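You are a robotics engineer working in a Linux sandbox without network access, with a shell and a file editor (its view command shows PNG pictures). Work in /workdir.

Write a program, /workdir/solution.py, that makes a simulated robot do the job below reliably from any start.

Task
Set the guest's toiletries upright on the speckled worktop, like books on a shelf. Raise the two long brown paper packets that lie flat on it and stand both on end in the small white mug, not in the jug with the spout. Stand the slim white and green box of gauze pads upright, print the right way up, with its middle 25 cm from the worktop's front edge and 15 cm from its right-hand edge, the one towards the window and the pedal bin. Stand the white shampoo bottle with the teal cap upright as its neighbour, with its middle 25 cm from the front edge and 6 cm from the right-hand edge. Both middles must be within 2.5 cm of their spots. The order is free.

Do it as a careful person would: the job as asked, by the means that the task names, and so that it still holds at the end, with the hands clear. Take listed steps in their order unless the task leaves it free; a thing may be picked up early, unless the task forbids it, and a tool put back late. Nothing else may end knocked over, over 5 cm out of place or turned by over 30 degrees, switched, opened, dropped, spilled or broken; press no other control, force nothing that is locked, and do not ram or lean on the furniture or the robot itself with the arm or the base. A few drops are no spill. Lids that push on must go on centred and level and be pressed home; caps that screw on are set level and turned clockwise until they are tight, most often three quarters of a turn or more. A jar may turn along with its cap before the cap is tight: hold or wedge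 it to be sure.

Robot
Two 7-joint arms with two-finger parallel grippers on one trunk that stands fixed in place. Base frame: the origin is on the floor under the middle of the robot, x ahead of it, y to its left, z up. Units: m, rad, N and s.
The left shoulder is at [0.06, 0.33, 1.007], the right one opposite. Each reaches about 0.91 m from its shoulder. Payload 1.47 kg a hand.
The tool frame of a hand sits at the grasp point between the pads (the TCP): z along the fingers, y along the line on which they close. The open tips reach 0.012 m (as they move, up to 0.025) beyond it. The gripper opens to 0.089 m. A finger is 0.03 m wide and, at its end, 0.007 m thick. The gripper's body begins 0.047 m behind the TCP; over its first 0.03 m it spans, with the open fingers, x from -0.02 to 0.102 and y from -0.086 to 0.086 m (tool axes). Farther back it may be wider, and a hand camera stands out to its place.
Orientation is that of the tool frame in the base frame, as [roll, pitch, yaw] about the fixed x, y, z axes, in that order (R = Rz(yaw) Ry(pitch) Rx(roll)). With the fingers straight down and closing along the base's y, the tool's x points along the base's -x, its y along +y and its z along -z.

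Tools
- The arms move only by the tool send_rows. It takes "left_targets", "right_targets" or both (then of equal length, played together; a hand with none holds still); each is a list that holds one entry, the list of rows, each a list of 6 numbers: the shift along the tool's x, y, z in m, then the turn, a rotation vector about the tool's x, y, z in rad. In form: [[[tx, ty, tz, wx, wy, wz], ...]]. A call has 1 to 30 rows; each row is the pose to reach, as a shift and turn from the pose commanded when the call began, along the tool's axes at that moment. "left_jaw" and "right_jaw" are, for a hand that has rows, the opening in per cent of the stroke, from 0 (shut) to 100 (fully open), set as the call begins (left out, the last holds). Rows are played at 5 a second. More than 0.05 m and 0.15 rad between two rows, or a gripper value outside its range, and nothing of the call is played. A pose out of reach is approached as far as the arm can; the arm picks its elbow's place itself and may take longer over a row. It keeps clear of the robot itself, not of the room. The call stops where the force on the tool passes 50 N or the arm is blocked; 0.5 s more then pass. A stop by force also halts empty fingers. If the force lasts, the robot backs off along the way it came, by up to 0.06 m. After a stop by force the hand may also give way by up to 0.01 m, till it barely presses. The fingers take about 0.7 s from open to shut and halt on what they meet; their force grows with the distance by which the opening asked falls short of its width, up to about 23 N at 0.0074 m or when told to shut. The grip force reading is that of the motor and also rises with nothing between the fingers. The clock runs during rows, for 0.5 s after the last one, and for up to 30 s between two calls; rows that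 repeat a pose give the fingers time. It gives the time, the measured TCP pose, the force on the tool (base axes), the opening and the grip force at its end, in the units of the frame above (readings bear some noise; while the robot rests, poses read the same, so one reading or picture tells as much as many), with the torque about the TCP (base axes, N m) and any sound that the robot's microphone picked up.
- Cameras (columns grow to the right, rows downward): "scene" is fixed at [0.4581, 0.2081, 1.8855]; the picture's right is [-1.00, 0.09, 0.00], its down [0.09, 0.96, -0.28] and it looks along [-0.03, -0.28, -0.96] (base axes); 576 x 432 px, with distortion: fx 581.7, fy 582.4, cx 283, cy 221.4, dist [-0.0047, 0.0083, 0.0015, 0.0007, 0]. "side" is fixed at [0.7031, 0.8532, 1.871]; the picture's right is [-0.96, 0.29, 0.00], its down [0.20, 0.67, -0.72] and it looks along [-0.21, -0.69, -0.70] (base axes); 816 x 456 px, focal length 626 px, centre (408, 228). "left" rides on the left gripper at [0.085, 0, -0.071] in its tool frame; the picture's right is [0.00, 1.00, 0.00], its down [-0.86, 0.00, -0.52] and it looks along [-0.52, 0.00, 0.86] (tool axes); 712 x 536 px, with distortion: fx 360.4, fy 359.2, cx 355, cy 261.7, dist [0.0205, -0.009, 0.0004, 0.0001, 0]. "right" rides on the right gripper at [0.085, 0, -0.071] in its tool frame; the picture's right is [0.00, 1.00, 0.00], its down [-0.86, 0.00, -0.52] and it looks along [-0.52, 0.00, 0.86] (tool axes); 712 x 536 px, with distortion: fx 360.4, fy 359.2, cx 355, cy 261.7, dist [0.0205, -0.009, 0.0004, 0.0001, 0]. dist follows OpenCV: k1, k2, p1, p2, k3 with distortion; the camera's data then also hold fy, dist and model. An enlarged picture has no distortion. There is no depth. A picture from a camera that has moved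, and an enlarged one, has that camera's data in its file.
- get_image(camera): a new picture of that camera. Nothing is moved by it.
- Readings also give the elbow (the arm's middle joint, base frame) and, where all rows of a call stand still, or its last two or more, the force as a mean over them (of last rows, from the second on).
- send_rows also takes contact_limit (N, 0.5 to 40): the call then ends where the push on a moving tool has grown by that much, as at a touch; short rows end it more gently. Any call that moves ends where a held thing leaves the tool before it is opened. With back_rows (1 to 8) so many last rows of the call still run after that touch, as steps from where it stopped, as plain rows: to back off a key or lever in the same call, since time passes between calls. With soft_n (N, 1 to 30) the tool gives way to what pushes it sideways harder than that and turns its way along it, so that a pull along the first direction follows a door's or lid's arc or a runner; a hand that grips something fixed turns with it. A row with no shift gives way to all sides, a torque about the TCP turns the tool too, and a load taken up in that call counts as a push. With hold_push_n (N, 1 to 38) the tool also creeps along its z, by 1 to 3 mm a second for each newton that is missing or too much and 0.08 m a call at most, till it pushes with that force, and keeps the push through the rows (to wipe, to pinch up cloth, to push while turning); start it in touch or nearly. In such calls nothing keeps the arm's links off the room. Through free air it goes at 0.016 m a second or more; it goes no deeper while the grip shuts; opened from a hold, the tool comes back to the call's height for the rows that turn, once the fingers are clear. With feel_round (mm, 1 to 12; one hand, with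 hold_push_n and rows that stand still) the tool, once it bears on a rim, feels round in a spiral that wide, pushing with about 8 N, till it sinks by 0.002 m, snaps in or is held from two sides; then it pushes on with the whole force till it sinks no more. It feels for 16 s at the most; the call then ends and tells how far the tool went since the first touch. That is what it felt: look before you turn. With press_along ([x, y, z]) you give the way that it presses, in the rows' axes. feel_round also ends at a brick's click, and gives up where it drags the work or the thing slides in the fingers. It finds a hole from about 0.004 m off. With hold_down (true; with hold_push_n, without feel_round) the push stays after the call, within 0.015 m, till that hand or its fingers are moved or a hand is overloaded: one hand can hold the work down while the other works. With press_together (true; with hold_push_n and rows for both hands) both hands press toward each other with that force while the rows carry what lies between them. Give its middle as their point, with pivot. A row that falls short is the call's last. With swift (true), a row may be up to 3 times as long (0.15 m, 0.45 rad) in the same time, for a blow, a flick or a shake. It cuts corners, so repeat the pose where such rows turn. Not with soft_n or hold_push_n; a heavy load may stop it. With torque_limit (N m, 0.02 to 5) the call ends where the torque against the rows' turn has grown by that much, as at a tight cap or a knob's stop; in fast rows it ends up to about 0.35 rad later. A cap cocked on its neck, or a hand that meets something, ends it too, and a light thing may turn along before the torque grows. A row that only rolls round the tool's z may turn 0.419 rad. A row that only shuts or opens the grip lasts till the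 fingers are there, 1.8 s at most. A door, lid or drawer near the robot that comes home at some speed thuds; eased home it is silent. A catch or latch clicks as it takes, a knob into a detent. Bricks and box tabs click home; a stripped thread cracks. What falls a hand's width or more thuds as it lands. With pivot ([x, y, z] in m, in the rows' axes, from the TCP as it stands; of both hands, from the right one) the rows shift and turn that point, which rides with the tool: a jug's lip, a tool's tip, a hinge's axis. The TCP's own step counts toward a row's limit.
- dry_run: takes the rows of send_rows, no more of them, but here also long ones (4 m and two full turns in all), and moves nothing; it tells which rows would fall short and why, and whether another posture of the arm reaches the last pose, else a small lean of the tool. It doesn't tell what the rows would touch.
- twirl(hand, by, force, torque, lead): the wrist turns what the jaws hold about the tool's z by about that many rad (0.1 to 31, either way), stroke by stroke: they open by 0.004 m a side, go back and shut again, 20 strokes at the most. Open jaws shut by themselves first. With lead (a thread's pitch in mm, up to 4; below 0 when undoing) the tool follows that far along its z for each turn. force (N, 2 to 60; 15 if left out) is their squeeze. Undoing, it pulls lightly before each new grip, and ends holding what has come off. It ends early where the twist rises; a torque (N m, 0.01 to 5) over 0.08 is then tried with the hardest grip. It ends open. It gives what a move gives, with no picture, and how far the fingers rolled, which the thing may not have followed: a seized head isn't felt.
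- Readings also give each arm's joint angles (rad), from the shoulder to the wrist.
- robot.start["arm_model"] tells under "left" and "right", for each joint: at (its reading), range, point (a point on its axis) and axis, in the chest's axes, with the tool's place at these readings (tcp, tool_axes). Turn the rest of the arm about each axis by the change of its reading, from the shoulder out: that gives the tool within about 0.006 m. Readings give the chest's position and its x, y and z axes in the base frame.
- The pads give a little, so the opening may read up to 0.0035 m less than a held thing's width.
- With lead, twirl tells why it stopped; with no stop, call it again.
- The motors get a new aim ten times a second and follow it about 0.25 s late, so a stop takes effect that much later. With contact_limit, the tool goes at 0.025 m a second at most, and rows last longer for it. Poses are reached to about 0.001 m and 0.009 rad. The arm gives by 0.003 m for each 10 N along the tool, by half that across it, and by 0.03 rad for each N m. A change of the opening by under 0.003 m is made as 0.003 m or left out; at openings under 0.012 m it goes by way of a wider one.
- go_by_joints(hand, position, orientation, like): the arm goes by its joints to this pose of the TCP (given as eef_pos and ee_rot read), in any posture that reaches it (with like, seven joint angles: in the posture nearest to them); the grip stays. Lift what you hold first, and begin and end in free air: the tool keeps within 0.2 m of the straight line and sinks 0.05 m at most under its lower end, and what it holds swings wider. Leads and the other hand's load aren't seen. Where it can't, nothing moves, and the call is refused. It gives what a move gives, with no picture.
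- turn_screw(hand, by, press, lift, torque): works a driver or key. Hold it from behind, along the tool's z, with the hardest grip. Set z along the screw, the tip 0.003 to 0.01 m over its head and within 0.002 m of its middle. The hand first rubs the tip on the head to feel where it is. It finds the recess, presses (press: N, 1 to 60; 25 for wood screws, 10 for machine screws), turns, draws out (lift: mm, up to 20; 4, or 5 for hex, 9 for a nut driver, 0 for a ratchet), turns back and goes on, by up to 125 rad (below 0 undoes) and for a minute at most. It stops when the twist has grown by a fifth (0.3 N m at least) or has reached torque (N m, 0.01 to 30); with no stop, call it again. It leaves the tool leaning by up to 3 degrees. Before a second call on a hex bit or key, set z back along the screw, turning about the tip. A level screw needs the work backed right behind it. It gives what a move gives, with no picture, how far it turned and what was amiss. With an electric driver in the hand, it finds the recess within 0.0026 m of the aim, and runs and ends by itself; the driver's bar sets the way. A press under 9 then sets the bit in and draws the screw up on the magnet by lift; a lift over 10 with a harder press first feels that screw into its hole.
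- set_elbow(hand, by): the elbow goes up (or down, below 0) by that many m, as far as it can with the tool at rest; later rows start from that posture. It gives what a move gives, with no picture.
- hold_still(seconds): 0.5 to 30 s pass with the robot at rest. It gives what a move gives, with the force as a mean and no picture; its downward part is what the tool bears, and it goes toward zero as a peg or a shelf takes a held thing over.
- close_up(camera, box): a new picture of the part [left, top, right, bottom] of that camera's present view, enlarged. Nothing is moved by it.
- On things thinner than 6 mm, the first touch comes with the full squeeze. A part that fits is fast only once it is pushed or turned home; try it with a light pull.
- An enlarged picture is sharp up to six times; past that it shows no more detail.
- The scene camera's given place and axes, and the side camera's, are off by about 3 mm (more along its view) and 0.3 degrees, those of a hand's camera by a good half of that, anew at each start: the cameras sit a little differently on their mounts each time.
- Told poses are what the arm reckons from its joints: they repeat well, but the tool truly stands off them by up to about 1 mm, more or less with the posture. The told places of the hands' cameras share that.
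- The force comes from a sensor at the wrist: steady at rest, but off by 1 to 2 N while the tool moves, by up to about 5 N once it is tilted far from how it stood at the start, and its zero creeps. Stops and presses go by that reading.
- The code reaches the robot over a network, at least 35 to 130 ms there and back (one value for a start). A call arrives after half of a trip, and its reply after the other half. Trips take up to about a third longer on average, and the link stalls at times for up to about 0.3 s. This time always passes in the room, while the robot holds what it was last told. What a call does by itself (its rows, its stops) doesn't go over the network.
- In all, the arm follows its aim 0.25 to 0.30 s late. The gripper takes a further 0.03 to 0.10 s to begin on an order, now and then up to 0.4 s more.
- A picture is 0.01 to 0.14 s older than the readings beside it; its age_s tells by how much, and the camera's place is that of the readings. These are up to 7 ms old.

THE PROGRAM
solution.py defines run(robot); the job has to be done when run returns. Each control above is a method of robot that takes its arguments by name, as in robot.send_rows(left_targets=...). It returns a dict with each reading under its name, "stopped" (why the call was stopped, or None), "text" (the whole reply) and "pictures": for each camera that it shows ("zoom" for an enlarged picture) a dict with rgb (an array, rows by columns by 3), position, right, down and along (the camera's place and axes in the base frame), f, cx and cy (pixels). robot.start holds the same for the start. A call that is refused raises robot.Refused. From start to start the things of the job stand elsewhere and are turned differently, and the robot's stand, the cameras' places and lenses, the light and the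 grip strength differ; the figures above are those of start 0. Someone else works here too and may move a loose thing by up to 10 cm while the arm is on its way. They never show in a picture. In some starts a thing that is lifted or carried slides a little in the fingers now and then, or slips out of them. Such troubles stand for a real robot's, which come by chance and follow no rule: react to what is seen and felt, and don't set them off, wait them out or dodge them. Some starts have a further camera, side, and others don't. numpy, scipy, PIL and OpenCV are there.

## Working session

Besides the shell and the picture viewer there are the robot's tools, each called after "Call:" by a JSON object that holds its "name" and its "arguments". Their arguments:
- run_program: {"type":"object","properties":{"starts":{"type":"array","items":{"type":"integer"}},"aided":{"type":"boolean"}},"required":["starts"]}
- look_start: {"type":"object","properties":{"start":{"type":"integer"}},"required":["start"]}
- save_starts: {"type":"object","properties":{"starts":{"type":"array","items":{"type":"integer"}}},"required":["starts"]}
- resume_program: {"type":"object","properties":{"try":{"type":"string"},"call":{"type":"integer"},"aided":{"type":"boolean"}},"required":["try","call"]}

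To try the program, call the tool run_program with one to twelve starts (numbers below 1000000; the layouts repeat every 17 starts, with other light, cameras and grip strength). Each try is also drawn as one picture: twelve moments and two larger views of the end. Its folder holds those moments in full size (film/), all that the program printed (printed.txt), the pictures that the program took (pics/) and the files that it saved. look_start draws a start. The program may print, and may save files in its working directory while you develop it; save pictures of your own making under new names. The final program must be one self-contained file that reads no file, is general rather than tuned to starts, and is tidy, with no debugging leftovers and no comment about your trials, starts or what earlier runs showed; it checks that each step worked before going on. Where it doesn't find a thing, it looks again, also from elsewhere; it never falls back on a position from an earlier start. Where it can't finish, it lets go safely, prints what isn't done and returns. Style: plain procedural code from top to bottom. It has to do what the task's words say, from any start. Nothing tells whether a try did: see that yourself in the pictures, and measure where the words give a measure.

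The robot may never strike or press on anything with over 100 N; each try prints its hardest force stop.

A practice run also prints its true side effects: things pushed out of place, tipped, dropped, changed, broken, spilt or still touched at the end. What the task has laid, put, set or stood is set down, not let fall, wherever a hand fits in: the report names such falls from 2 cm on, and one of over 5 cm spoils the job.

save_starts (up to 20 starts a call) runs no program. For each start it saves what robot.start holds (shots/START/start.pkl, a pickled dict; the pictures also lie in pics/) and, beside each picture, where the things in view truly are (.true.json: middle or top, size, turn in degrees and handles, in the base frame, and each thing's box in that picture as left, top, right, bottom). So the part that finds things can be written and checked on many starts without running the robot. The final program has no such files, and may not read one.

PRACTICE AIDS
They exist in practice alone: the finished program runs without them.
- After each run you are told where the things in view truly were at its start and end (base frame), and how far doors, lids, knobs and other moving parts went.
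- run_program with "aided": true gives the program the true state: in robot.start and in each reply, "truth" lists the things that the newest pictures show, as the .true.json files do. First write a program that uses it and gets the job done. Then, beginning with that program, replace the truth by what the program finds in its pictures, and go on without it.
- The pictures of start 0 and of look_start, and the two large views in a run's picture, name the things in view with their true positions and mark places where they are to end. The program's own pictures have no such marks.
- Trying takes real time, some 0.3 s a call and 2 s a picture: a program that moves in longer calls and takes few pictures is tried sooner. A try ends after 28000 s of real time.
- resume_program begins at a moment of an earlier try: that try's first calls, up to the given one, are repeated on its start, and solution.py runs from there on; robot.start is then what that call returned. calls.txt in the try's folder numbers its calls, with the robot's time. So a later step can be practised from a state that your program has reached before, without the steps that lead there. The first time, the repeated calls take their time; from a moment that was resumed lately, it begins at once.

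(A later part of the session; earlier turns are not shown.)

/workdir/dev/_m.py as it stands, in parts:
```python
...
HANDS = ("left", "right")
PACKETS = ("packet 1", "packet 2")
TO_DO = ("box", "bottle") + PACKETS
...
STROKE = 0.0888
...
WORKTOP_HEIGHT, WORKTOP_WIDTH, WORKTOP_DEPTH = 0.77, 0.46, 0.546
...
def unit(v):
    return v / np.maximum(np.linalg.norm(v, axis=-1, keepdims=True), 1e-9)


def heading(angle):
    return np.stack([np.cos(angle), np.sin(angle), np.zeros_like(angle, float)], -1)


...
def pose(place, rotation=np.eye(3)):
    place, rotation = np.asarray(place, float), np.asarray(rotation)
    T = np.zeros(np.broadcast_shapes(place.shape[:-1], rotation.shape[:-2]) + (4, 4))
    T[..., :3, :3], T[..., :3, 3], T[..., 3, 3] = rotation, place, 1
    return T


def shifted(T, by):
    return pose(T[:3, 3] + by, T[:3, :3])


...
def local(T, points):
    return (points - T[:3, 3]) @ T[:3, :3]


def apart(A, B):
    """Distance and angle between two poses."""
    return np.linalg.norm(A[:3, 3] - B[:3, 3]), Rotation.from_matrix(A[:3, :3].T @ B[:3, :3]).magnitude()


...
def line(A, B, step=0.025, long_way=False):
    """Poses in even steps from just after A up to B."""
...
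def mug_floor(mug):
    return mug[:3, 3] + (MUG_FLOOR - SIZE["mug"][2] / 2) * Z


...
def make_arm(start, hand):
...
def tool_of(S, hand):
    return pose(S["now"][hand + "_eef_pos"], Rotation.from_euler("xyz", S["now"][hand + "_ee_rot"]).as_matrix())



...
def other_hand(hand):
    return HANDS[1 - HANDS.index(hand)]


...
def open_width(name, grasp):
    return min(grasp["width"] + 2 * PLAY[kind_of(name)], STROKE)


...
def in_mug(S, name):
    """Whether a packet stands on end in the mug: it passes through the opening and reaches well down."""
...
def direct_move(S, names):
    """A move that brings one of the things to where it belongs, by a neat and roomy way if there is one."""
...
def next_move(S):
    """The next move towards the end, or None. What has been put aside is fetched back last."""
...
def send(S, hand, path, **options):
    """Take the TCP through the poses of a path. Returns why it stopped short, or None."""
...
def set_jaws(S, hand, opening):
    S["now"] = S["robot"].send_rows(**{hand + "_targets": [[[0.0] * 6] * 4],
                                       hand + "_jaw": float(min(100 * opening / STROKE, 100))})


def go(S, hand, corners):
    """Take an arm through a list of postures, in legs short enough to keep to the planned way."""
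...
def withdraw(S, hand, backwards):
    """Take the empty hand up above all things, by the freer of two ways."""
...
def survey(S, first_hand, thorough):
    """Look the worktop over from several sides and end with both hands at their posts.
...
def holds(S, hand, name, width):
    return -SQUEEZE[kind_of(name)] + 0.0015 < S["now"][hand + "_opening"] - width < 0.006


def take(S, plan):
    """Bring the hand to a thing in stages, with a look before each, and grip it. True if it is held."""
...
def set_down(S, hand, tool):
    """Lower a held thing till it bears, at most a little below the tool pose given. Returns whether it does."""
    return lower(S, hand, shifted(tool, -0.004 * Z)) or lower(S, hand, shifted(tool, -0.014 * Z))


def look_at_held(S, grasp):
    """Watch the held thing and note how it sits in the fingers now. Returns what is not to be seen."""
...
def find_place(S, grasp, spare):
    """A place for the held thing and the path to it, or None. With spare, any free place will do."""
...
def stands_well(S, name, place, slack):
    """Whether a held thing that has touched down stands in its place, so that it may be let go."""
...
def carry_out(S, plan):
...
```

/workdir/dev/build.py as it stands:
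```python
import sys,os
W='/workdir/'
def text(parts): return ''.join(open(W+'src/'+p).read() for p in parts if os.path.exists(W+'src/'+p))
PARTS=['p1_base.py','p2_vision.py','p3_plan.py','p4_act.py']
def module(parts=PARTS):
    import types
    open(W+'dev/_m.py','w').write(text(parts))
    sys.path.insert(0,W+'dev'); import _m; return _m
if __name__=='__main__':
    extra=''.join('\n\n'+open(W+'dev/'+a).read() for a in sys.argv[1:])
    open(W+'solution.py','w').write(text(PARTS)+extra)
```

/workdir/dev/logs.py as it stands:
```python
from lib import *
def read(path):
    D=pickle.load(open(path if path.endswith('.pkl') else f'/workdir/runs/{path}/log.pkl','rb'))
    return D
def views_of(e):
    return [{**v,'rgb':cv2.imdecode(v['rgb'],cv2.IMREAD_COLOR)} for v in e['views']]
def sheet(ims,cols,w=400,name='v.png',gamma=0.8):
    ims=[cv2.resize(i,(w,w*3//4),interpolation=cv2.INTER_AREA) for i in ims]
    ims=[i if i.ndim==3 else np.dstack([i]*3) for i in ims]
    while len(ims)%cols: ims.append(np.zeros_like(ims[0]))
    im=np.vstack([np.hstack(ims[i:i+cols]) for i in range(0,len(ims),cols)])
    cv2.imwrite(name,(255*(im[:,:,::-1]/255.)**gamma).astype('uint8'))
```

```bash
cd /workdir/runs; for s in 101 114 116; do echo == $s; cut -c1-190 017_start$s/notes.txt; done
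```

```text
== 101
   S4 0 call 12 
PLAN call 12 box:right az-1/20->-1/20 spare=False 0s
   w 1 call 17 
   w 2 call 20 
   w 3 call 24 
 take True 0.0256 11.1 call 25
   w 4 call 28 
   w 5 call 31 
  stop 33 send_rows stopped in row 11 (right hand): the force on the tool changed by as much as | [[0.5796, -0.0926, 0.8495]]
 set_down True dz 0.0010 F [0.5, -0.1, 0.7] open 0.0256 call 33
   w 6 call 35 
 stands_well True bottom -0.0021 off [0.002 0.015]
   S4 7 call 49 
PLAN call 49 bottle:right az98/-45->-0/-45 spare=False 0s
   w 8 call 53 
   w 9 call 56 
   w 10 call 60 
 take True 0.0432 28.0 call 61
   w 11 call 64 
   w 12 call 68 H:bottle MOVED12 (0.65,57)
  stop 71 send_rows stopped in row 2 (right hand): the force on the tool changed by as much as  | [[0.5692, -0.1815, 0.9071]]
 set_down True dz -0.0033 F [0.7, -1.0, -0.8] open 0.0432 call 71
   w 13 call 73 
 stands_well True bottom -0.0037 off [0.003 0.029]
   S4 14 call 87 
PLAN call 87 packet 1:right az-0/35->30/-53 spare=False 0s
   w 15 call 93 
   w 16 call 96 
   w 17 call 100 
 take True 0.0384 10.5 call 101
   w 18 call 104 
   w 19 call 108 box (0.38,42)
   w 20 call 111 box (0.37,42)
  stop 113 send_rows stopped in row 26 (right hand): the force on the tool changed by as much as | [[0.6499, 0.0636, 0.9167]]
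 set_down True dz 0.0040 F [0.3, -0.7, 2.4] open 0.0384 call 113
   w 21 call 115 
 stands_well True bottom 0.0114 off [0.005 0.011]
   S4 22 call 131 packet 1 lean31in (0.78,148)
PLAN call 131 packet 2:left az-4/45->9/-47 spare=False 0s
   w 23 call 137 
   w 24 call 140 
   w 25 call 144 
 take True 0.0384 10.6 call 145
   w 26 call 148 
   w 27 call 152 H:packet 2 MOVED9 (0.74,52) | mug (0.45,54)
  stop 154 send_rows stopped in row 25 (left hand): the force on the tool changed by as much as  | [[0.6039, 0.0604, 0.9206]]
 set_down True dz 0.0063 F [-0.2, 0.0, 0.9] open 0.0384 call 154
   w 28 call 156 H:packet 2 (0.63,31)
 stands_well True bottom 0.0067 off [0.001 0.019]
   S4 29 call 171 packet 1 lean31in (0.68,94) | packet 2 lean20in (0.58,34)
== 114
   S4 0 call 12 
PLAN call 12 bottle:right az88/60->-0/60 spare=False 0s
   w 1 call 17 
   w 2 call 20 
   w 3 call 24 
 take True 0.0437 24.8 call 25
   w 4 call 28 box (0.38,43)
   w 5 call 31 H:bottle MOVED31 (0.64,84)
   w 6 call 34 
  stop 36 send_rows stopped in row 10 (right hand): the force on the tool changed by as much as | [[0.5752, -0.1838, 0.931]]
 set_down True dz 0.0004 F [0.4, 0.2, -2.7] open 0.0441 call 36
   w 7 call 38 
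 stands_well True bottom -0.0001 off [0.002 0.018]
   S4 8 call 53 
PLAN call 53 packet 1:left az-77/35->-0/-53 spare=False 0s
   w 9 call 58 
   w 10 call 61 packet 2 (0.67,38)
   w 11 call 65 packet 2 (0.60,17)
 take True 0.0384 15.7 call 66
   w 12 call 69 packet 2 (0.61,23)
   w 13 call 73 H:packet 1 MOVED11 (0.74,55)
  stop 75 send_rows stopped in row 24 (left hand): the force on the tool changed by as much as  | [[0.6891, 0.0704, 0.9284]]
 set_down True dz 0.0089 F [0.1, -0.7, 0.4] open 0.0384 call 75
   w 14 call 77 H:packet 1 MOVED12 (0.69,41)
 stands_well True bottom 0.0038 off [0.004 0.003]
   S4 15 call 92 packet 1 lean34in (0.78,138) | packet 2 (0.53,56)
PLAN call 92 box:right az0/40->0/40 spare=False 0s
   w 16 call 98 
   w 17 call 101 
   w 18 call 105 
 take True 0.0256 14.2 call 106
   w 19 call 109 
   w 20 call 112 
  stop 114 send_rows stopped in row 10 (right hand): the force on the tool changed by as much as | [[0.5738, -0.0845, 0.8665]]
 set_down True dz 0.0014 F [0.2, 0.2, 0.7] open 0.0256 call 114
   w 21 call 116 
 stands_well True bottom 0.0011 off [0.002 0.012]
   S4 22 call 130 packet 1 lean34in (0.79,146) | packet 2 (0.51,55)
PLAN call 130 packet 2:right az-1/45->5/-44 spare=False 0s
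   w 23 call 136 
   w 24 call 139 
   w 25 call 143 
 take True 0.0384 14.5 call 144
   w 26 call 147 
   w 27 call 151 box (0.37,42)
   w 28 call 154 box (0.34,42)
  stop 157 send_rows stopped in row 3 (right hand): the force on the tool changed by as much as  | [[0.6946, 0.0698, 0.9231]]
 set_down True dz -0.0049 F [0.4, 0.5, 0.9] open 0.0384 call 157
   w 29 call 159 box (0.39,38) | H:packet 2 MOVED18 (0.60,23)
 stands_well True bottom 0.0202 off [0.014 0.025]
   S4 30 call 175 packet 1 lean34in (0.70,78) | packet 2 lean2in (0.52,50) | mug (0.46,214)
== 116
   S4 0 call 11 
PLAN call 11 box:right az0/20->180/20 spare=False 1s
   w 1 call 16 
   w 2 call 19 
   w 3 call 23 
 take True 0.0255 13.4 call 24
   w 4 call 27 
   w 5 call 31 
  stop 34 send_rows stopped in row 2 (right hand): the force on the tool changed by as much as  | [[0.598, -0.0961, 0.8617]]
 set_down True dz -0.0030 F [0.1, -1.6, -0.1] open 0.0255 call 34
   w 6 call 36 
 stands_well True bottom -0.0035 off [0.004 0.002]
   S3 7 call 49 
PLAN call 49 bottle:right az89/-45->-0/-45 spare=False 1s
  joints off right [ 0.58  -0.004 -0.671  1.996  0.811  1.326  1.215] [0.38, -0.003, -0.471, 1.995, 0.812, 1.326, 1.218]
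   w 8 call 54 
   w 9 call 57 
   w 10 call 61 
 take True 0.043 28.2 call 62
   w 11 call 65 H:bottle MOVED23 (0.63,69)
   w 12 call 68 
  stop 70 send_rows stopped in row 11 (right hand): the force on the tool changed by as much as | [[0.5753, -0.1924, 0.9332]]
 set_down True dz -0.0003 F [-0.7, 3.6, -1.7] open 0.043 call 70
   w 13 call 72 
 stands_well True bottom -0.0012 off [0.001 0.016]
   S4 14 call 86 
PLAN call 86 packet 1:left az23/45->15/-43 spare=False 0s
   w 15 call 92 
   w 16 call 95 packet 2 (0.68,52)
   w 17 call 99 packet 2 (0.66,20)
 take True 0.0381 16.1 call 100
   w 18 call 103 packet 2 (0.66,31)
   w 19 call 107 packet 2 (0.66,20)
   w 20 call 110 packet 2 (0.66,20)
  stop 112 send_rows stopped in row 25 (left hand): the force on the tool changed by as much as  | [[0.6922, 0.1196, 0.9293]]
 set_down True dz 0.0054 F [0.4, 0.3, 0.5] open 0.0381 call 112
   w 21 call 114 packet 2 (0.66,20)
 stands_well True bottom 0.0122 off [0.005 0.029]
   S4 22 call 129 packet 1 lean3in (0.75,128)
PLAN call 129 packet 2:left az19/45->0/-46 spare=False 0s
   w 23 call 135 jug (0.42,19)
   w 24 call 138 
   w 25 call 142 
 take True 0.0381 15.4 call 143
   w 26 call 146 
   w 27 call 150 
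  stop 152 send_rows stopped in row 27 (left hand): the force on the tool changed by as much as  | [[0.6351, 0.119, 0.9544]]
 set_down True dz 0.0023 F [0.7, 0.7, 0.0] open 0.0381 call 152
   w 28 call 154 H:packet 2 (0.63,35)
 stands_well True bottom 0.0055 off [0.002 0.013]
   S4 29 call 169 packet 1 lean2in (0.66,81) | packet 2 lean4in (0.70,53)
```

View /workdir/runs/017_start101/film.png

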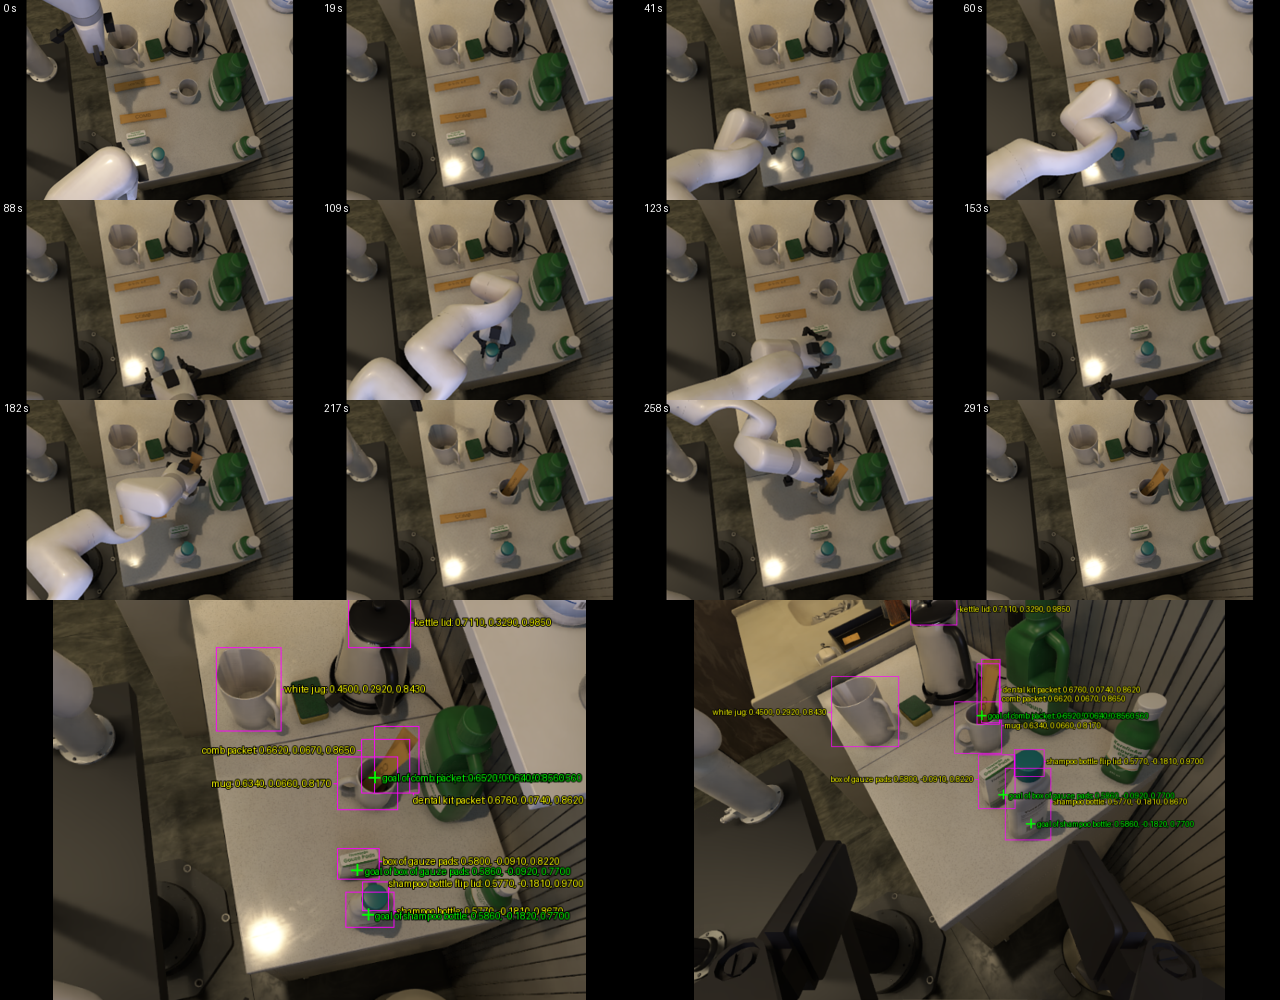

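```bash
cd /workdir/dev; cat w9.py; export OMP_NUM_THREADS=1 OPENBLAS_NUM_THREADS=1; python w9.py ../runs/016_start* ../runs/017_start* 2>&1 | cut -c1-220
```

```text
from vis import *
for r in sorted(g for p in sys.argv[1:] for g in glob.glob(f'/workdir/runs/{p}_start*/log.pkl')):
    L=read(r)['log']
    for i,e in enumerate(L[:-1]):
        if not(e['held'] and e['held'][0].startswith('packet') and L[i+1]['search'] and e['after'][e['held'][0]][2,2]>0.9): continue
        n,h=e['held']; A=e['after'][n]; k=min(('comb packet','dental kit packet'),key=lambda k:np.linalg.norm(np.array(e['truth'][k]['centre'])-A[:3,3]))
        t=e['truth'][k]; m=e['truth']['mug']; ax=np.array(m['centre'])-0.019*M.heading(np.radians(m['yaw']))
        y=M.unit(A[:3,1]*(1,1,0)); c=(np.array(t['centre'])-ax)@y; sg=np.sign(c); lean=abs(90-t['tilt'])*np.sign(A[:3,2]@y)*sg
        B=L[i-1]['after'][n]; tb=L[i-1]['truth'][k]; tool=M.tool_of({'now':e['now']},h)
        print(r.split('/')[3][9:],k[:4],'side %+d'%sg,'grip %.3f'%M.local(A,tool[:3,3])[2],'centre %.1f lean %d foot %.1f'%(1000*c*sg,lean,1000*c*sg-96*np.sin(np.radians(lean))),'side off %.1f'%(1000*(np.array(t['centre'])-ax)@A[:3,0]),'z %.3f'%t['centre'][2],'| err out %.1f mug %.1f'%(1000*sg*(B[:3,3]-tb['centre'])@y,1000*sg*(L[i-1]['after']['mug'][:3,3]-ax)@y),'-> %d'%abs(90-L[i+1]['truth'][k]['tilt']))
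```

```bash
cd /workdir/dev; cat > w15.py <<'EOF'
from vis import *
for r in sorted(g for p in sys.argv[1:] for g in glob.glob(f'/workdir/runs/{p}_start*/log.pkl')):
    L=read(r)['log']
    for i,e in enumerate(L[:-1]):
        if not(e['held'] and e['held'][0].startswith('packet') and L[i+1]['search'] and e['after'][e['held'][0]][2,2]>0.9 and L[i-1]['held']): continue
        n,h=e['held']; tool=M.tool_of({'now':e['now']},h); out=[]
        for A in (e['things'][n],e['after'][n]):
            fl=M.mug_floor(e['after']['mug']); y=M.unit(A[:3,1]*(1,1,0)); foot=A[:3,3]-0.09625*A[:3,2]-fl; sg=np.sign(foot@y)
            out.append('foot %5.1f side %5.1f z %5.1f lean %4.1f'%(1000*foot@y*sg,1000*foot@A[:3,0],1000*foot[2],np.degrees(np.arcsin(A[:3,2]@y*sg))))
        F=L[i+1]['after'].get(n); 
        z=F[:3,2]*np.sign(F[2,2])
        print(r.split('/')[3],'%+d'%sg,'grip %.3f tilt %d'%(M.local(A,tool[:3,3])[2],np.degrees(np.arccos(-tool[2,2]))),' | '.join(out),'F',np.round(e['now'][h+'_wrist_force'],1),'-> %d'%np.degrees(np.arcsin(z@y*sg)))
EOF
export OMP_NUM_THREADS=1 OPENBLAS_NUM_THREADS=1; python w15.py 015 016 017 2>&1 | cut -c1-220; python w9.py 015 016
```

```text
015_start51 +1 grip 0.057 tilt 38 foot  20.4 side   1.8 z   2.8 lean  2.9 | foot  19.9 side   2.4 z  -5.8 lean  3.4 F [-0.1 -0.1  0.5] -> 5
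015_start51 -1 grip 0.058 tilt 46 foot  22.2 side   2.5 z  -3.6 lean  3.0 | foot  21.4 side   4.3 z  -7.1 lean  3.7 F [-0.2 -0.2  0.8] -> 31
015_start56 +1 grip 0.048 tilt 41 foot  17.9 side  -3.5 z   1.1 lean  3.1 | foot  16.8 side  -3.0 z   0.3 lean  3.7 F [ 0.1 -0.1  0.6] -> 30
015_start56 -1 grip 0.046 tilt 47 foot  20.2 side  -1.4 z  -2.3 lean  3.2 | foot  20.0 side  -1.4 z   2.8 lean  3.2 F [0.5 0.1 1.2] -> 1
015_start57 +1 grip 0.033 tilt 61 foot  19.6 side  -0.2 z   6.9 lean  3.0 | foot  26.0 side  -1.6 z   4.4 lean  0.1 F [0.4 0.6 0.3] -> 7
015_start57 -1 grip 0.047 tilt 46 foot  18.5 side  -1.6 z  -1.8 lean  3.1 | foot  14.9 side   0.4 z   0.6 lean  4.4 F [0.5 0.8 0.3] -> 10
015_start61 +1 grip 0.037 tilt 52 foot  16.0 side  -7.5 z   6.2 lean  2.8 | foot  22.4 side  -9.6 z   7.5 lean -1.4 F [0.1 0.2 0.4] -> 28
015_start61 -1 grip 0.047 tilt 48 foot  23.2 side  -3.9 z  -0.2 lean  3.1 | foot  22.2 side  -3.6 z   3.5 lean  3.2 F [ 0.6 -0.4  0.8] -> 7
015_start64 +1 grip 0.040 tilt 52 foot  19.1 side  -2.4 z   4.2 lean  2.7 | foot  18.3 side  -2.3 z   4.2 lean  3.0 F [ 0.5  0.2 -0.2] -> 6
015_start64 -1 grip 0.049 tilt 48 foot  24.5 side  -1.1 z  -2.0 lean  3.3 | foot  10.6 side  -1.7 z   2.7 lean  7.9 F [0.6 0.1 0.5] -> 5
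016_start69 +1 grip 0.045 tilt 48 foot  21.7 side  -1.5 z   5.2 lean  1.6 | foot  23.5 side  -1.7 z   5.0 lean  0.8 F [-0.6  0.3  1.1] -> 30
016_start69 -1 grip 0.067 tilt 45 foot  23.7 side  -0.9 z   2.1 lean  1.7 | foot  24.4 side  -2.5 z  -1.8 lean  2.3 F [-0.1  0.   0.5] -> 0
016_start71 +1 grip 0.043 tilt 52 foot  22.1 side   2.9 z  -1.8 lean  1.5 | foot  22.0 side   1.0 z  -2.0 lean  1.8 F [-0.7  2.5  0.7] -> 5
016_start71 -1 grip 0.040 tilt 56 foot  24.2 side  -0.3 z   1.6 lean  1.5 | foot  23.2 side  -0.3 z   3.4 lean  1.7 F [-2.2  0.5  1. ] -> 4
016_start79 +1 grip 0.077 tilt 78 foot  22.2 side   1.4 z   3.2 lean  1.6 | foot  21.1 side   2.5 z   4.3 lean  2.4 F [-0.6  0.6  1.4] -> 4
016_start79 -1 grip 0.094 tilt 56 foot  23.6 side   0.9 z  -2.6 lean  1.7 | foot  21.6 side   1.7 z  -1.5 lean  2.2 F [0.4 0.7 1.1] -> 3
016_start80 +1 grip 0.032 tilt 61 foot  21.3 side  -1.3 z  -3.0 lean  1.5 | foot  23.6 side   1.2 z   3.0 lean  3.0 F [-0.2  0.1  0.3] -> 6
016_start80 -1 grip 0.079 tilt 57 foot  24.5 side  -0.0 z  -1.8 lean  1.6 | foot  22.7 side  -0.7 z  -7.3 lean  3.2 F [-0.4  0.   1. ] -> 4
016_start84 +1 grip 0.050 tilt 43 foot  23.7 side  -0.5 z  -3.2 lean  1.3 | foot  22.2 side  -0.5 z  -3.8 lean  1.9 F [2.7 0.7 0.6] -> 2
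016_start84 -1 grip 0.046 tilt 46 foot  18.3 side  -3.9 z   6.7 lean  1.5 | foot  17.9 side  -3.1 z   2.9 lean  1.3 F [2.7 1.  0. ] -> 7
016_start88 +1 grip 0.024 tilt 78 foot  23.5 side  -0.5 z   4.7 lean  1.2 | foot  23.8 side  -0.5 z   5.3 lean  1.1 F [ 1.3 -0.1 -1.6] -> 2
016_start88 -1 grip 0.048 tilt 56 foot  23.8 side   2.9 z   1.5 lean  1.6 | foot  27.2 side   1.2 z  -3.6 lean  1.2 F [ 0.5 -0.1 -0.7] -> 4
017_start101 +1 grip 0.038 tilt 53 foot  21.4 side  -6.8 z   4.2 lean  1.2 | foot  20.7 side  -7.6 z   4.8 lean  1.6 F [ 0.3 -0.7  2.4] -> 31
017_start101 -1 grip 0.048 tilt 47 foot  19.7 side  -4.1 z   6.3 lean  1.6 | foot  21.9 side  -3.2 z  -0.2 lean  0.5 F [-0.2  0.   0.9] -> -19
017_start103 +1 grip 0.038 tilt 54 foot  22.2 side  -5.7 z   3.8 lean  1.4 | foot  23.7 side  -6.7 z   5.5 lean  1.6 F [0.4 0.3 1. ] -> 5
017_start103 -1 grip 0.077 tilt 48 foot  22.0 side  -3.8 z   7.4 lean  1.4 | foot  20.4 side  -2.6 z   0.3 lean  3.1 F [-0.2 -0.1  0.6] -> 24
017_start110 +1 grip 0.051 tilt 42 foot  24.9 side  -1.3 z  -0.7 lean  1.5 | foot  25.1 side  -1.0 z  -4.2 lean  0.9 F [ 0.1 -0.4  0.2] -> 2
017_start110 -1 grip 0.049 tilt 46 foot  23.5 side  -1.2 z   9.3 lean  1.7 | foot  21.6 side  -1.8 z  10.1 lean  2.6 F [ 0.7 -0.1  1.4] -> 2
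017_start114 +1 grip 0.058 tilt 55 foot  22.4 side  -1.1 z   9.0 lean  1.4 | foot  22.1 side  -1.1 z  -3.0 lean  1.4 F [ 0.1 -0.7  0.4] -> -33
017_start114 +1 grip 0.036 tilt 38 foot  24.6 side  -0.8 z  -4.8 lean  1.2 | foot  23.1 side  -2.8 z  13.3 lean  1.4 F [0.4 0.5 0.9] -> 1
017_start115 +1 grip 0.054 tilt 44 foot  22.4 side  -2.4 z   7.1 lean  1.5 | foot  22.9 side  -2.1 z  -5.3 lean  1.0 F [-0.1 -0.9  1.3] -> 1
017_start115 -1 grip 0.032 tilt 63 foot  34.2 side  -7.1 z   5.1 lean  1.6 | foot  30.3 side  -5.0 z   5.4 lean  4.1 F [ 0.7 -0.2  1.2] -> 12
017_start116 +1 grip 0.051 tilt 44 foot  22.3 side   0.1 z   5.4 lean  1.5 | foot  26.3 side  -0.4 z   5.2 lean -0.1 F [0.4 0.3 0.5] -> 3
017_start116 -1 grip 0.083 tilt 47 foot  22.2 side  -4.4 z   2.2 lean  1.2 | foot  22.9 side  -3.9 z  -1.3 lean  0.9 F [0.7 0.7 0. ] -> 3
51 dent side +1 grip 0.057 centre 26.5 lean 3 foot 21.4 side off -0.0 z 0.874 | err out -2.4 mug -2.0 -> 5
51 comb side -1 grip 0.058 centre 25.4 lean 4 foot 18.7 side off 1.5 z 0.872 | err out 1.8 mug 1.4 -> 28
56 dent side +1 grip 0.048 centre 24.5 lean 4 foot 17.9 side off -2.2 z 0.874 | err out -0.3 mug 1.1 -> 32
56 comb side -1 grip 0.046 centre 26.9 lean 1 foot 25.2 side off -1.7 z 0.872 | err out -1.0 mug -1.7 -> 1
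57 dent side +1 grip 0.033 centre 23.0 lean 3 foot 17.9 side off -1.4 z 0.874 | err out 1.5 mug 0.6 -> 8
57 comb side -1 grip 0.047 centre 23.9 lean 3 foot 18.9 side off -0.4 z 0.872 | err out -1.3 mug -2.6 -> 8
61 dent side +1 grip 0.037 centre 17.7 lean -1 foot 19.4 side off -4.6 z 0.875 | err out 5.8 mug -1.0 -> 32
61 comb side -1 grip 0.047 centre 25.6 lean 4 foot 18.9 side off -4.5 z 0.872 | err out -0.9 mug -0.6 -> 3
64 dent side +1 grip 0.040 centre 25.0 lean 3 foot 20.0 side off -2.1 z 0.874 | err out 1.0 mug 0.1 -> 7
64 comb side -1 grip 0.049 centre 26.4 lean 3 foot 21.4 side off -1.4 z 0.872 | err out -0.7 mug -0.4 -> 5
69 dent side +1 grip 0.045 centre 23.8 lean 2 foot 20.4 side off 0.3 z 0.874 | err out 1.0 mug 1.0 -> 32
69 comb side -1 grip 0.067 centre 29.3 lean 1 foot 27.6 side off -1.8 z 0.872 | err out -2.1 mug 0.5 -> 2
71 comb side +1 grip 0.043 centre 26.4 lean 2 foot 23.1 side off 1.4 z 0.872 | err out 0.5 mug 0.2 -> 6
71 dent side -1 grip 0.040 centre 25.0 lean 2 foot 21.6 side off 0.7 z 0.875 | err out 2.1 mug 0.9 -> 5
79 dent side +1 grip 0.077 centre 24.9 lean 2 foot 21.5 side off 1.9 z 0.874 | err out -2.9 mug -2.9 -> 4
79 comb side -1 grip 0.094 centre 26.8 lean 2 foot 23.5 side off 0.0 z 0.872 | err out -3.6 mug -2.4 -> 4
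80 dent side +1 grip 0.032 centre 24.7 lean 3 foot 19.7 side off 0.7 z 0.875 | err out 0.7 mug -0.8 -> 7
80 comb side -1 grip 0.079 centre 29.0 lean 2 foot 25.6 side off 0.4 z 0.872 | err out -2.3 mug 0.3 -> 2
84 comb side +1 grip 0.050 centre 26.4 lean 2 foot 23.1 side off -2.7 z 0.872 | err out -0.2 mug 0.3 -> 2
84 dent side -1 grip 0.046 centre 21.9 lean 1 foot 20.2 side off -3.4 z 0.875 | err out 0.5 mug -1.4 -> 7
88 dent side +1 grip 0.024 centre 28.5 lean 3 foot 23.5 side off 0.0 z 0.874 | err out -7.7 mug -2.9 -> 3
88 comb side -1 grip 0.048 centre 25.7 lean 1 foot 24.0 side off 3.5 z 0.872 | err out 1.6 mug 1.9 -> 4
```

```bash
cd /workdir/runs; sed -n 108,122p 017_start101/calls.txt | cut -c1-260; echo; sed -n 72,84p 017_start114/calls.txt | cut -c1-260; ls ../dev
```

```text
108 182.7 s close_up
109 185.1 s send_rows
110 185.1 s close_up
111 185.2 s close_up
112 187.3 s send_rows
113 193.7 s send_rows
114 193.8 s close_up
115 193.9 s close_up
116 195.2 s send_rows
117 196.8 s send_rows
118 199.8 s send_rows
119 201.4 s send_rows
120 203.5 s go_by_joints
121 205.6 s go_by_joints
122 205.7 s close_up

72 121.6 s close_up
73 121.8 s close_up
74 123.7 s send_rows
75 129.9 s send_rows
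76 130.1 s close_up
77 130.2 s close_up
78 131.8 s send_rows
79 133.7 s send_rows
80 136.5 s send_rows
81 138.2 s send_rows
82 141.7 s go_by_joints
83 141.9 s close_up
84 144.5 s go_by_joints
_m.py
a.txt
b.txt
base_explore.py
build.py
c1.py
fail_bottle10.pkl
fail_bottle4.pkl
fail_bottle5.pkl
fail_box1.pkl
fail_box11.pkl
fail_box16.pkl
fail_box5.pkl
fail_move2.pkl
hook.py
lib.py
logs.py
m_left.png
m_right.png
m_scene.png
m_side.png
mont.py
o0.txt
o1.txt
oracle.py
r0.pkl
r1.pkl
summ.py
t1.py
t10.py
t11.py
t12.py
t13.py
t2.py
t3.py
t4.py
t5.py
t6.py
t7.py
t8.py
t9.py
topple.py
v.png
v1.py
v10.py
v11.py
v11b.py
v11c.py
v12.py
v2.py
v3.py
v4.py
v5.py
v6.py
v7.py
v7_0.pkl
v7_1.pkl
v8.py
v9.py
v_a.png
vis.py
w1.py
w10.py
w11.py
w11b.py
w12.py
w13.py
w14.py
w15.py
w2.py
w3.py
w4.py
w5.py
w6.py
w7.py
w8.py
w9.py
world.py
x1.py
x2.py
```

```bash
cd /workdir/dev; cat > x3.py <<'EOF'
np.set_printoptions(precision=4, suppress=True, linewidth=200)
def run(robot):
    S = {"robot": robot, "now": robot.start}
    out = robot.hold_still(seconds=0.5); S["now"] = out
    hand = min(HANDS, key=lambda h: out[h + "_opening"])
    def tell(tag):
        o = robot.get_image(camera="scene"); T = {t["name"]: t for t in o["truth"]}
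        m = T["mug"]; ax = np.array(m["centre"]) - 0.019 * heading(np.radians(m["yaw"]))
        print("%-8s t %.1f" % (tag, o["time_s"]), "F", S["now"][hand + "_wrist_force"], [(k[:4], np.round(1000 * (np.array(t["centre"]) - ax), 0).tolist(), t.get("tilt"), t["yaw"]) for k, t in T.items() if "packet" in k and t["centre"][2] > 0.8])
    tell("touch")
    send(S, hand, [shifted(tool_of(S, hand), 0.001 * Z)]); tell("eased")
    S["now"] = robot.send_rows(**{hand + "_targets": [[[0.0] * 6]], hand + "_jaw": 100 * 0.065 / STROKE}); tell("open")
    for i in range(4): tell("wait")
    for i in range(3):
        S["now"] = robot.hold_still(seconds=1); tell("wait")
    tool = tool_of(S, hand)
    for d in (0.02, 0.04, 0.07):
        send(S, hand, [shifted(tool, -d * tool[:3, 2])]); tell("back")
    S["now"] = robot.hold_still(seconds=10); tell("end")
EOF
python build.py x3.py
```

```text
(no output)
```

Call:
{"name": "resume_program", "arguments": {"try": "017_start101", "call": 115, "aided": true}}

```text
start 101: the program crashed; ended at 195 s after 2 calls; force stops 0; side effects: dental kit is still touched; picture: runs/018_start101/film.png
truly, at the start (base frame, m): dental kit packet middle [0.46, 0.16, 0.776], turned -90.0 degrees; mug middle [0.634, 0.066, 0.817], turned 172.0 degrees; comb packet middle [0.459, 0.014, 0.774], turned -93.0 degrees; shampoo bottle middle [0.482, -0.179, 0.867], turned -90.0 degrees; wash cupboard worktop top [0.609, -0.012, 0.77], turned -90.0 degrees; box of gauze pads middle [0.42, -0.08, 0.822], turned 0.0 degrees; shampoo bottle flip lid middle [0.482, -0.179, 0.97], turned to -0.0 degrees (shut 0.0, open 150.0); white jug middle [0.45, 0.292, 0.843], turned -60.0 degrees; kettle lid middle [0.711, 0.329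, 0.985], turned to -0.0 degrees (shut 0.0, open 82.0); shower gel bottle flip lid middle [0.8, -0.2, 0.95], turned to -0.0 degrees (shut 0.0, open 150.0); lid middle [0.8, 0.05, 1.036], turned -90.0 degrees
truly, at the end (base frame, m): dental kit packet middle [0.668, 0.078, 0.874], turned 123.0 degrees; mug middle [0.634, 0.066, 0.817], turned 172.0 degrees; comb packet middle [0.459, 0.014, 0.774], turned -93.0 degrees; shampoo bottle middle [0.577, -0.181, 0.867], turned 178.0 degrees; wash cupboard worktop top [0.609, -0.012, 0.77], turned -90.0 degrees; box of gauze pads middle [0.58, -0.091, 0.822], turned 1.0 degrees; laundry detergent middle [0.8, 0.05, 0.911], turned -90.0 degrees; lid middle [0.8, 0.05, 1.036], turned -90.0 degrees; kettle switch middle [0.613, 0.277, 0.808], turned to 0.0 degrees (shut 0.0, open 14.0); kettle middle [0.71, 0.301, 0.884], turned -90.0 degrees; shampoo bottle flip lid middle [0.577, -0.181, 0.97], turned to -0.0 degrees (shut 0.0, open 150.0); kettle plug middle [0.876, 0.21, 0.94], turned -90.0 degrees; kettle cord middle [0.846, 0.229, 0.813]; kettle lid middle [0.711, 0.329, 0.985], turned to -0.0 degrees (shut 0.0, open 82.0); sponge middle [0.565, 0.3, 0.786]; wash cupboard drawer middle [0.545, -0.012, 0.641], slid to 0.0 (shut 0.0, open 0.415)
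truly, parts that move: shampoo bottle flip lid turns from 0 (shut) to 150 (open) degrees: -0 at the start, -0 to -0 on the way, -0 at the end; kettle lid turns from 0 (shut) to 82 (open) degrees: -0 at the start, -0 to -0 on the way, -0 at the end; shower gel bottle flip lid turns from 0 (shut) to 150 (open) degrees: -0 at the start, -0 to -0 on the way, -0 at the end; kettle switch turns from 0 (shut) to 14 (open) degrees: 0 at the start, 0 to 0 on the way, 0 at the end; wash cupboard drawer slides from 0 (shut) to 415 (open) mm: 0 at the start, 0 to 0 on the way, 0 at the end; top drawer unit drawer slides from 0 (shut) to 415 (open) mm: 0 at the start, 0 to 0 on the way, 0 at the end
Traceback (most recent call last):
  File "solution.py", line 1337, in run
    tell("touch")
    ~~~~^^^^^^^^^
  File "solution.py", line 1336, in tell
    print("%-8s t %.1f" % (tag, o["time_s"]), "F", S["now"][hand + "_wrist_force"], [(k[:4], np.round(1000 * (np.array(t["centre"]) - ax), 0).tolist(), t.get("tilt"), t["yaw"]) for k, t in T.items() if "packet" in k and t["centre"][2] > 0.8])
                                ~^^^^^^^^^^
KeyError: 'time_s'
```

```bash
cd /workdir/dev; sed -i 's/o\["time_s"\]/S["now"]["time_s"]/' x3.py; python build.py x3.py
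```

```text
(no output)
```

Call:
{"name": "resume_program", "arguments": {"try": "017_start101", "call": 115, "aided": true}}

```text
start 101: the program ran to its end; ended at 216 s after 24 calls; force stops 0; side effects: none; picture: runs/019_start101/film.png
truly, at the start (base frame, m): dental kit packet middle [0.46, 0.16, 0.776], turned -90.0 degrees; mug middle [0.634, 0.066, 0.817], turned 172.0 degrees; comb packet middle [0.459, 0.014, 0.774], turned -93.0 degrees; shampoo bottle middle [0.482, -0.179, 0.867], turned -90.0 degrees; wash cupboard worktop top [0.609, -0.012, 0.77], turned -90.0 degrees; box of gauze pads middle [0.42, -0.08, 0.822], turned 0.0 degrees; shampoo bottle flip lid middle [0.482, -0.179, 0.97], turned to -0.0 degrees (shut 0.0, open 150.0); white jug middle [0.45, 0.292, 0.843], turned -60.0 degrees; kettle lid middle [0.711, 0.329, 0.985], turned to -0.0 degrees (shut 0.0, open 82.0); shower gel bottle flip lid middle [0.8, -0.2, 0.95], turned to -0.0 degrees (shut 0.0, open 150.0); lid middle [0.8, 0.05, 1.036], turned -90.0 degrees
truly, at the end (base frame, m): dental kit packet middle [0.672, 0.078, 0.86], turned 125.0 degrees; mug middle [0.634, 0.066, 0.817], turned 172.0 degrees; comb packet middle [0.459, 0.014, 0.774], turned -93.0 degrees; shampoo bottle middle [0.577, -0.181, 0.867], turned 178.0 degrees; wash cupboard worktop top [0.609, -0.012, 0.77], turned -90.0 degrees; box of gauze pads middle [0.58, -0.091, 0.822], turned 1.0 degrees; lid middle [0.8, 0.05, 1.036], turned -90.0 degrees; laundry detergent middle [0.8, 0.05, 0.911], turned -90.0 degrees; shampoo bottle flip lid middle [0.577, -0.181, 0.97], turned to -0.0 degrees (shut 0.0, open 150.0); kettle switch middle [0.613, 0.277, 0.808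], turned to 0.0 degrees (shut 0.0, open 14.0); shower gel bottle flip lid middle [0.8, -0.2, 0.95], turned to -0.0 degrees (shut 0.0, open 150.0); kettle middle [0.71, 0.301, 0.884], turned -90.0 degrees; kettle lid middle [0.711, 0.329, 0.985], turned to -0.0 degrees (shut 0.0, open 82.0); sponge middle [0.565, 0.3, 0.786]; kettle plug middle [0.876, 0.21, 0.94], turned -90.0 degrees; shower gel bottle middle [0.8, -0.2, 0.858], turned -80.0 degrees
truly, parts that move: shampoo bottle flip lid turns from 0 (shut) to 150 (open) degrees: -0 at the start, -0 to -0 on the way, -0 at the end; kettle lid turns from 0 (shut) to 82 (open) degrees: -0 at the start, -0 to -0 on the way, -0 at the end; shower gel bottle flip lid turns from 0 (shut) to 150 (open) degrees: -0 at the start, -0 to -0 on the way, -0 at the end; kettle switch turns from 0 (shut) to 14 (open) degrees: 0 at the start, 0 to 0 on the way, 0 at the end; wash cupboard drawer slides from 0 (shut) to 415 (open) mm: 0 at the start, 0 to 0 on the way, 0 at the end
touch    t 195.0 F [0.9, -0.8, 1.7] [('dent', [15.0, 15.0, 57.0], 88, 123.0)]
eased    t 195.8 F [0.7, -0.6, 1.5] [('dent', [15.0, 15.0, 58.0], 88, 123.0)]
open     t 196.9 F [0.8, -0.6, 1.6] [('dent', [19.0, 15.0, 43.0], 58, 125.0)]
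wait     t 196.9 F [0.8, -0.6, 1.6] [('dent', [19.0, 15.0, 43.0], 58, 125.0)]
wait     t 196.9 F [0.8, -0.6, 1.6] [('dent', [19.0, 15.0, 43.0], 58, 125.0)]
wait     t 196.9 F [0.8, -0.6, 1.6] [('dent', [19.0, 15.0, 43.0], 58, 125.0)]
wait     t 196.9 F [0.8, -0.6, 1.6] [('dent', [19.0, 15.0, 43.0], 58, 125.0)]
wait     t 198.8 F [0.8, -0.6, 1.7] [('dent', [19.0, 15.0, 43.0], 58, 125.0)]
wait     t 200.5 F [0.9, -0.6, 1.6] [('dent', [19.0, 15.0, 43.0], 58, 125.0)]
wait     t 202.1 F [0.8, -0.6, 1.6] [('dent', [19.0, 15.0, 43.0], 58, 125.0)]
back     t 203.0 F [1.0, -0.4, 2.0] [('dent', [19.0, 15.0, 43.0], 58, 125.0)]
back     t 204.0 F [0.7, -0.6, 1.6] [('dent', [19.0, 15.0, 43.0], 58, 125.0)]
back     t 204.9 F [0.6, -0.8, 2.0] [('dent', [19.0, 15.0, 43.0], 58, 125.0)]
end      t 215.6 F [0.7, -0.9, 1.8] [('dent', [19.0, 15.0, 43.0], 58, 125.0)]
```

```bash
cd /workdir/dev; cat > x4.py <<'EOF'
import pickle as _pk
def put2(S, plan, D):
    name, hand, grasp = plan["name"], plan["hand"], dict(plan["grasp"])
    S["held"] = (name, hand)
    send(S, hand, line(tool_of(S, hand), shifted(tool_of(S, hand), 0.03 * Z), 0.008))
    for attempt in range(6):
        if not holds(S, hand, name, grasp["width"]):
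            return False
        gone = look_at_held(S, grasp)
        found = find_place(S, grasp, False)
        if not found:
            return False
        place, path = found
        distance, angle = apart(tool_of(S, hand), path[-1])
        if send(S, hand, path) or distance > 0.02 or angle > 0.15:
            continue
        D["free"] = tell(S, hand)
        touched = set_down(S, hand, place @ grasp["on"])
        D["dz"] = tool_of(S, hand)[2, 3] - (place @ grasp["on"])[2, 3]
        if not holds(S, hand, name, grasp["width"]):
            return False
        gone = look_at_held(S, grasp)
        if touched and stands_well(S, name, place, 0.008 + 0.002 * attempt):
            D["touch"] = tell(S, hand)
            if D["ease"]:
                send(S, hand, [shifted(tool_of(S, hand), D["ease"] * Z)])
            D["place"], D["seen"], D["mug"], D["tool"] = place, S["things"][name], S["things"]["mug"], tool_of(S, hand)
            return True
        send(S, hand, line(tool_of(S, hand), path[-1], 0.01))
    return False

def tell(S, hand):
    S["now"] = S["robot"].hold_still(seconds=0.5)
    o = S["robot"].get_image(camera=other_hand(hand))
    return {"truth": {t["name"]: t for t in o["truth"] if "packet" in t["name"] or t["name"] == "mug"},
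            **{k: S["now"][hand + "_" + k] for k in ("wrist_force", "wrist_torque", "opening", "grasp_force")}}

def run(robot):
    global FEET
    S = {"robot": robot, "now": robot.start, "arm": {hand: make_arm(robot.start, hand) for hand in HANDS},
         "top": pose((0.31, -WORKTOP_WIDTH / 2, WORKTOP_HEIGHT)), "top found": False, "things": {}, "held": None,
         "white": dict.fromkeys(HANDS, (0, 0)), "tries": dict.fromkeys(TO_DO, 0), "aside": []}
    dice = np.random.default_rng(int(robot.start["pictures"]["scene"]["rgb"].sum()))
    hand, log, out = HANDS[0], [], []
    for trial in range(22):
        survey(S, hand, False)
        names = [n for n in PACKETS if in_mug(S, n)] or [n for n in PACKETS if n in S["things"]]
        foot = dice.uniform(0.012, 0.025)
        lean = dice.uniform(1, max(1.5, np.degrees((0.026 - foot) / 0.088)))
        FEET = ((foot, lean),)
        D = {"foot": foot, "lean": lean, "ease": dice.choice([0, 0.001, 0.002]), "steps": dice.random() < 0.5}
        plan = direct_move(S, names) or next_move(S)
        if not plan:
            out.append("noplan"); break
        name, hand, grasp = plan["name"], plan["hand"], plan["grasp"]
        S["tries"][name] += 1
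        if name not in PACKETS or plan["spare"]:
            carry_out(S, plan); out.append(name); continue
        if not go(S, hand, plan["route"]):
            continue
        taken = take(S, plan)
        ok = taken and put2(S, plan, D)
        S["held"] = None
        if ok:
            D["before"] = tell(S, hand)
            if D["steps"]:
                set_jaws(S, hand, grasp["width"] - 0.0022); D["mid"] = tell(S, hand)
                set_jaws(S, hand, grasp["width"] + 0.001); D["mid2"] = tell(S, hand)
        set_jaws(S, hand, open_width(name, grasp))
        if ok:
            D["after"] = tell(S, hand); log.append(D)
        withdraw(S, hand, taken or grasp["stands"])
        if ok:
            D["end"] = tell(S, hand)
            out.append([abs(90 - t.get("tilt", 0)) for k, t in D["end"]["truth"].items() if k != "mug" and t["centre"][2] > 0.8])
        else:
            out.append("x" if not taken else "put")
        _pk.dump(log, open("rel.pkl", "wb"))
    print(out)
EOF
python build.py x4.py
```

```text
(no output)
```

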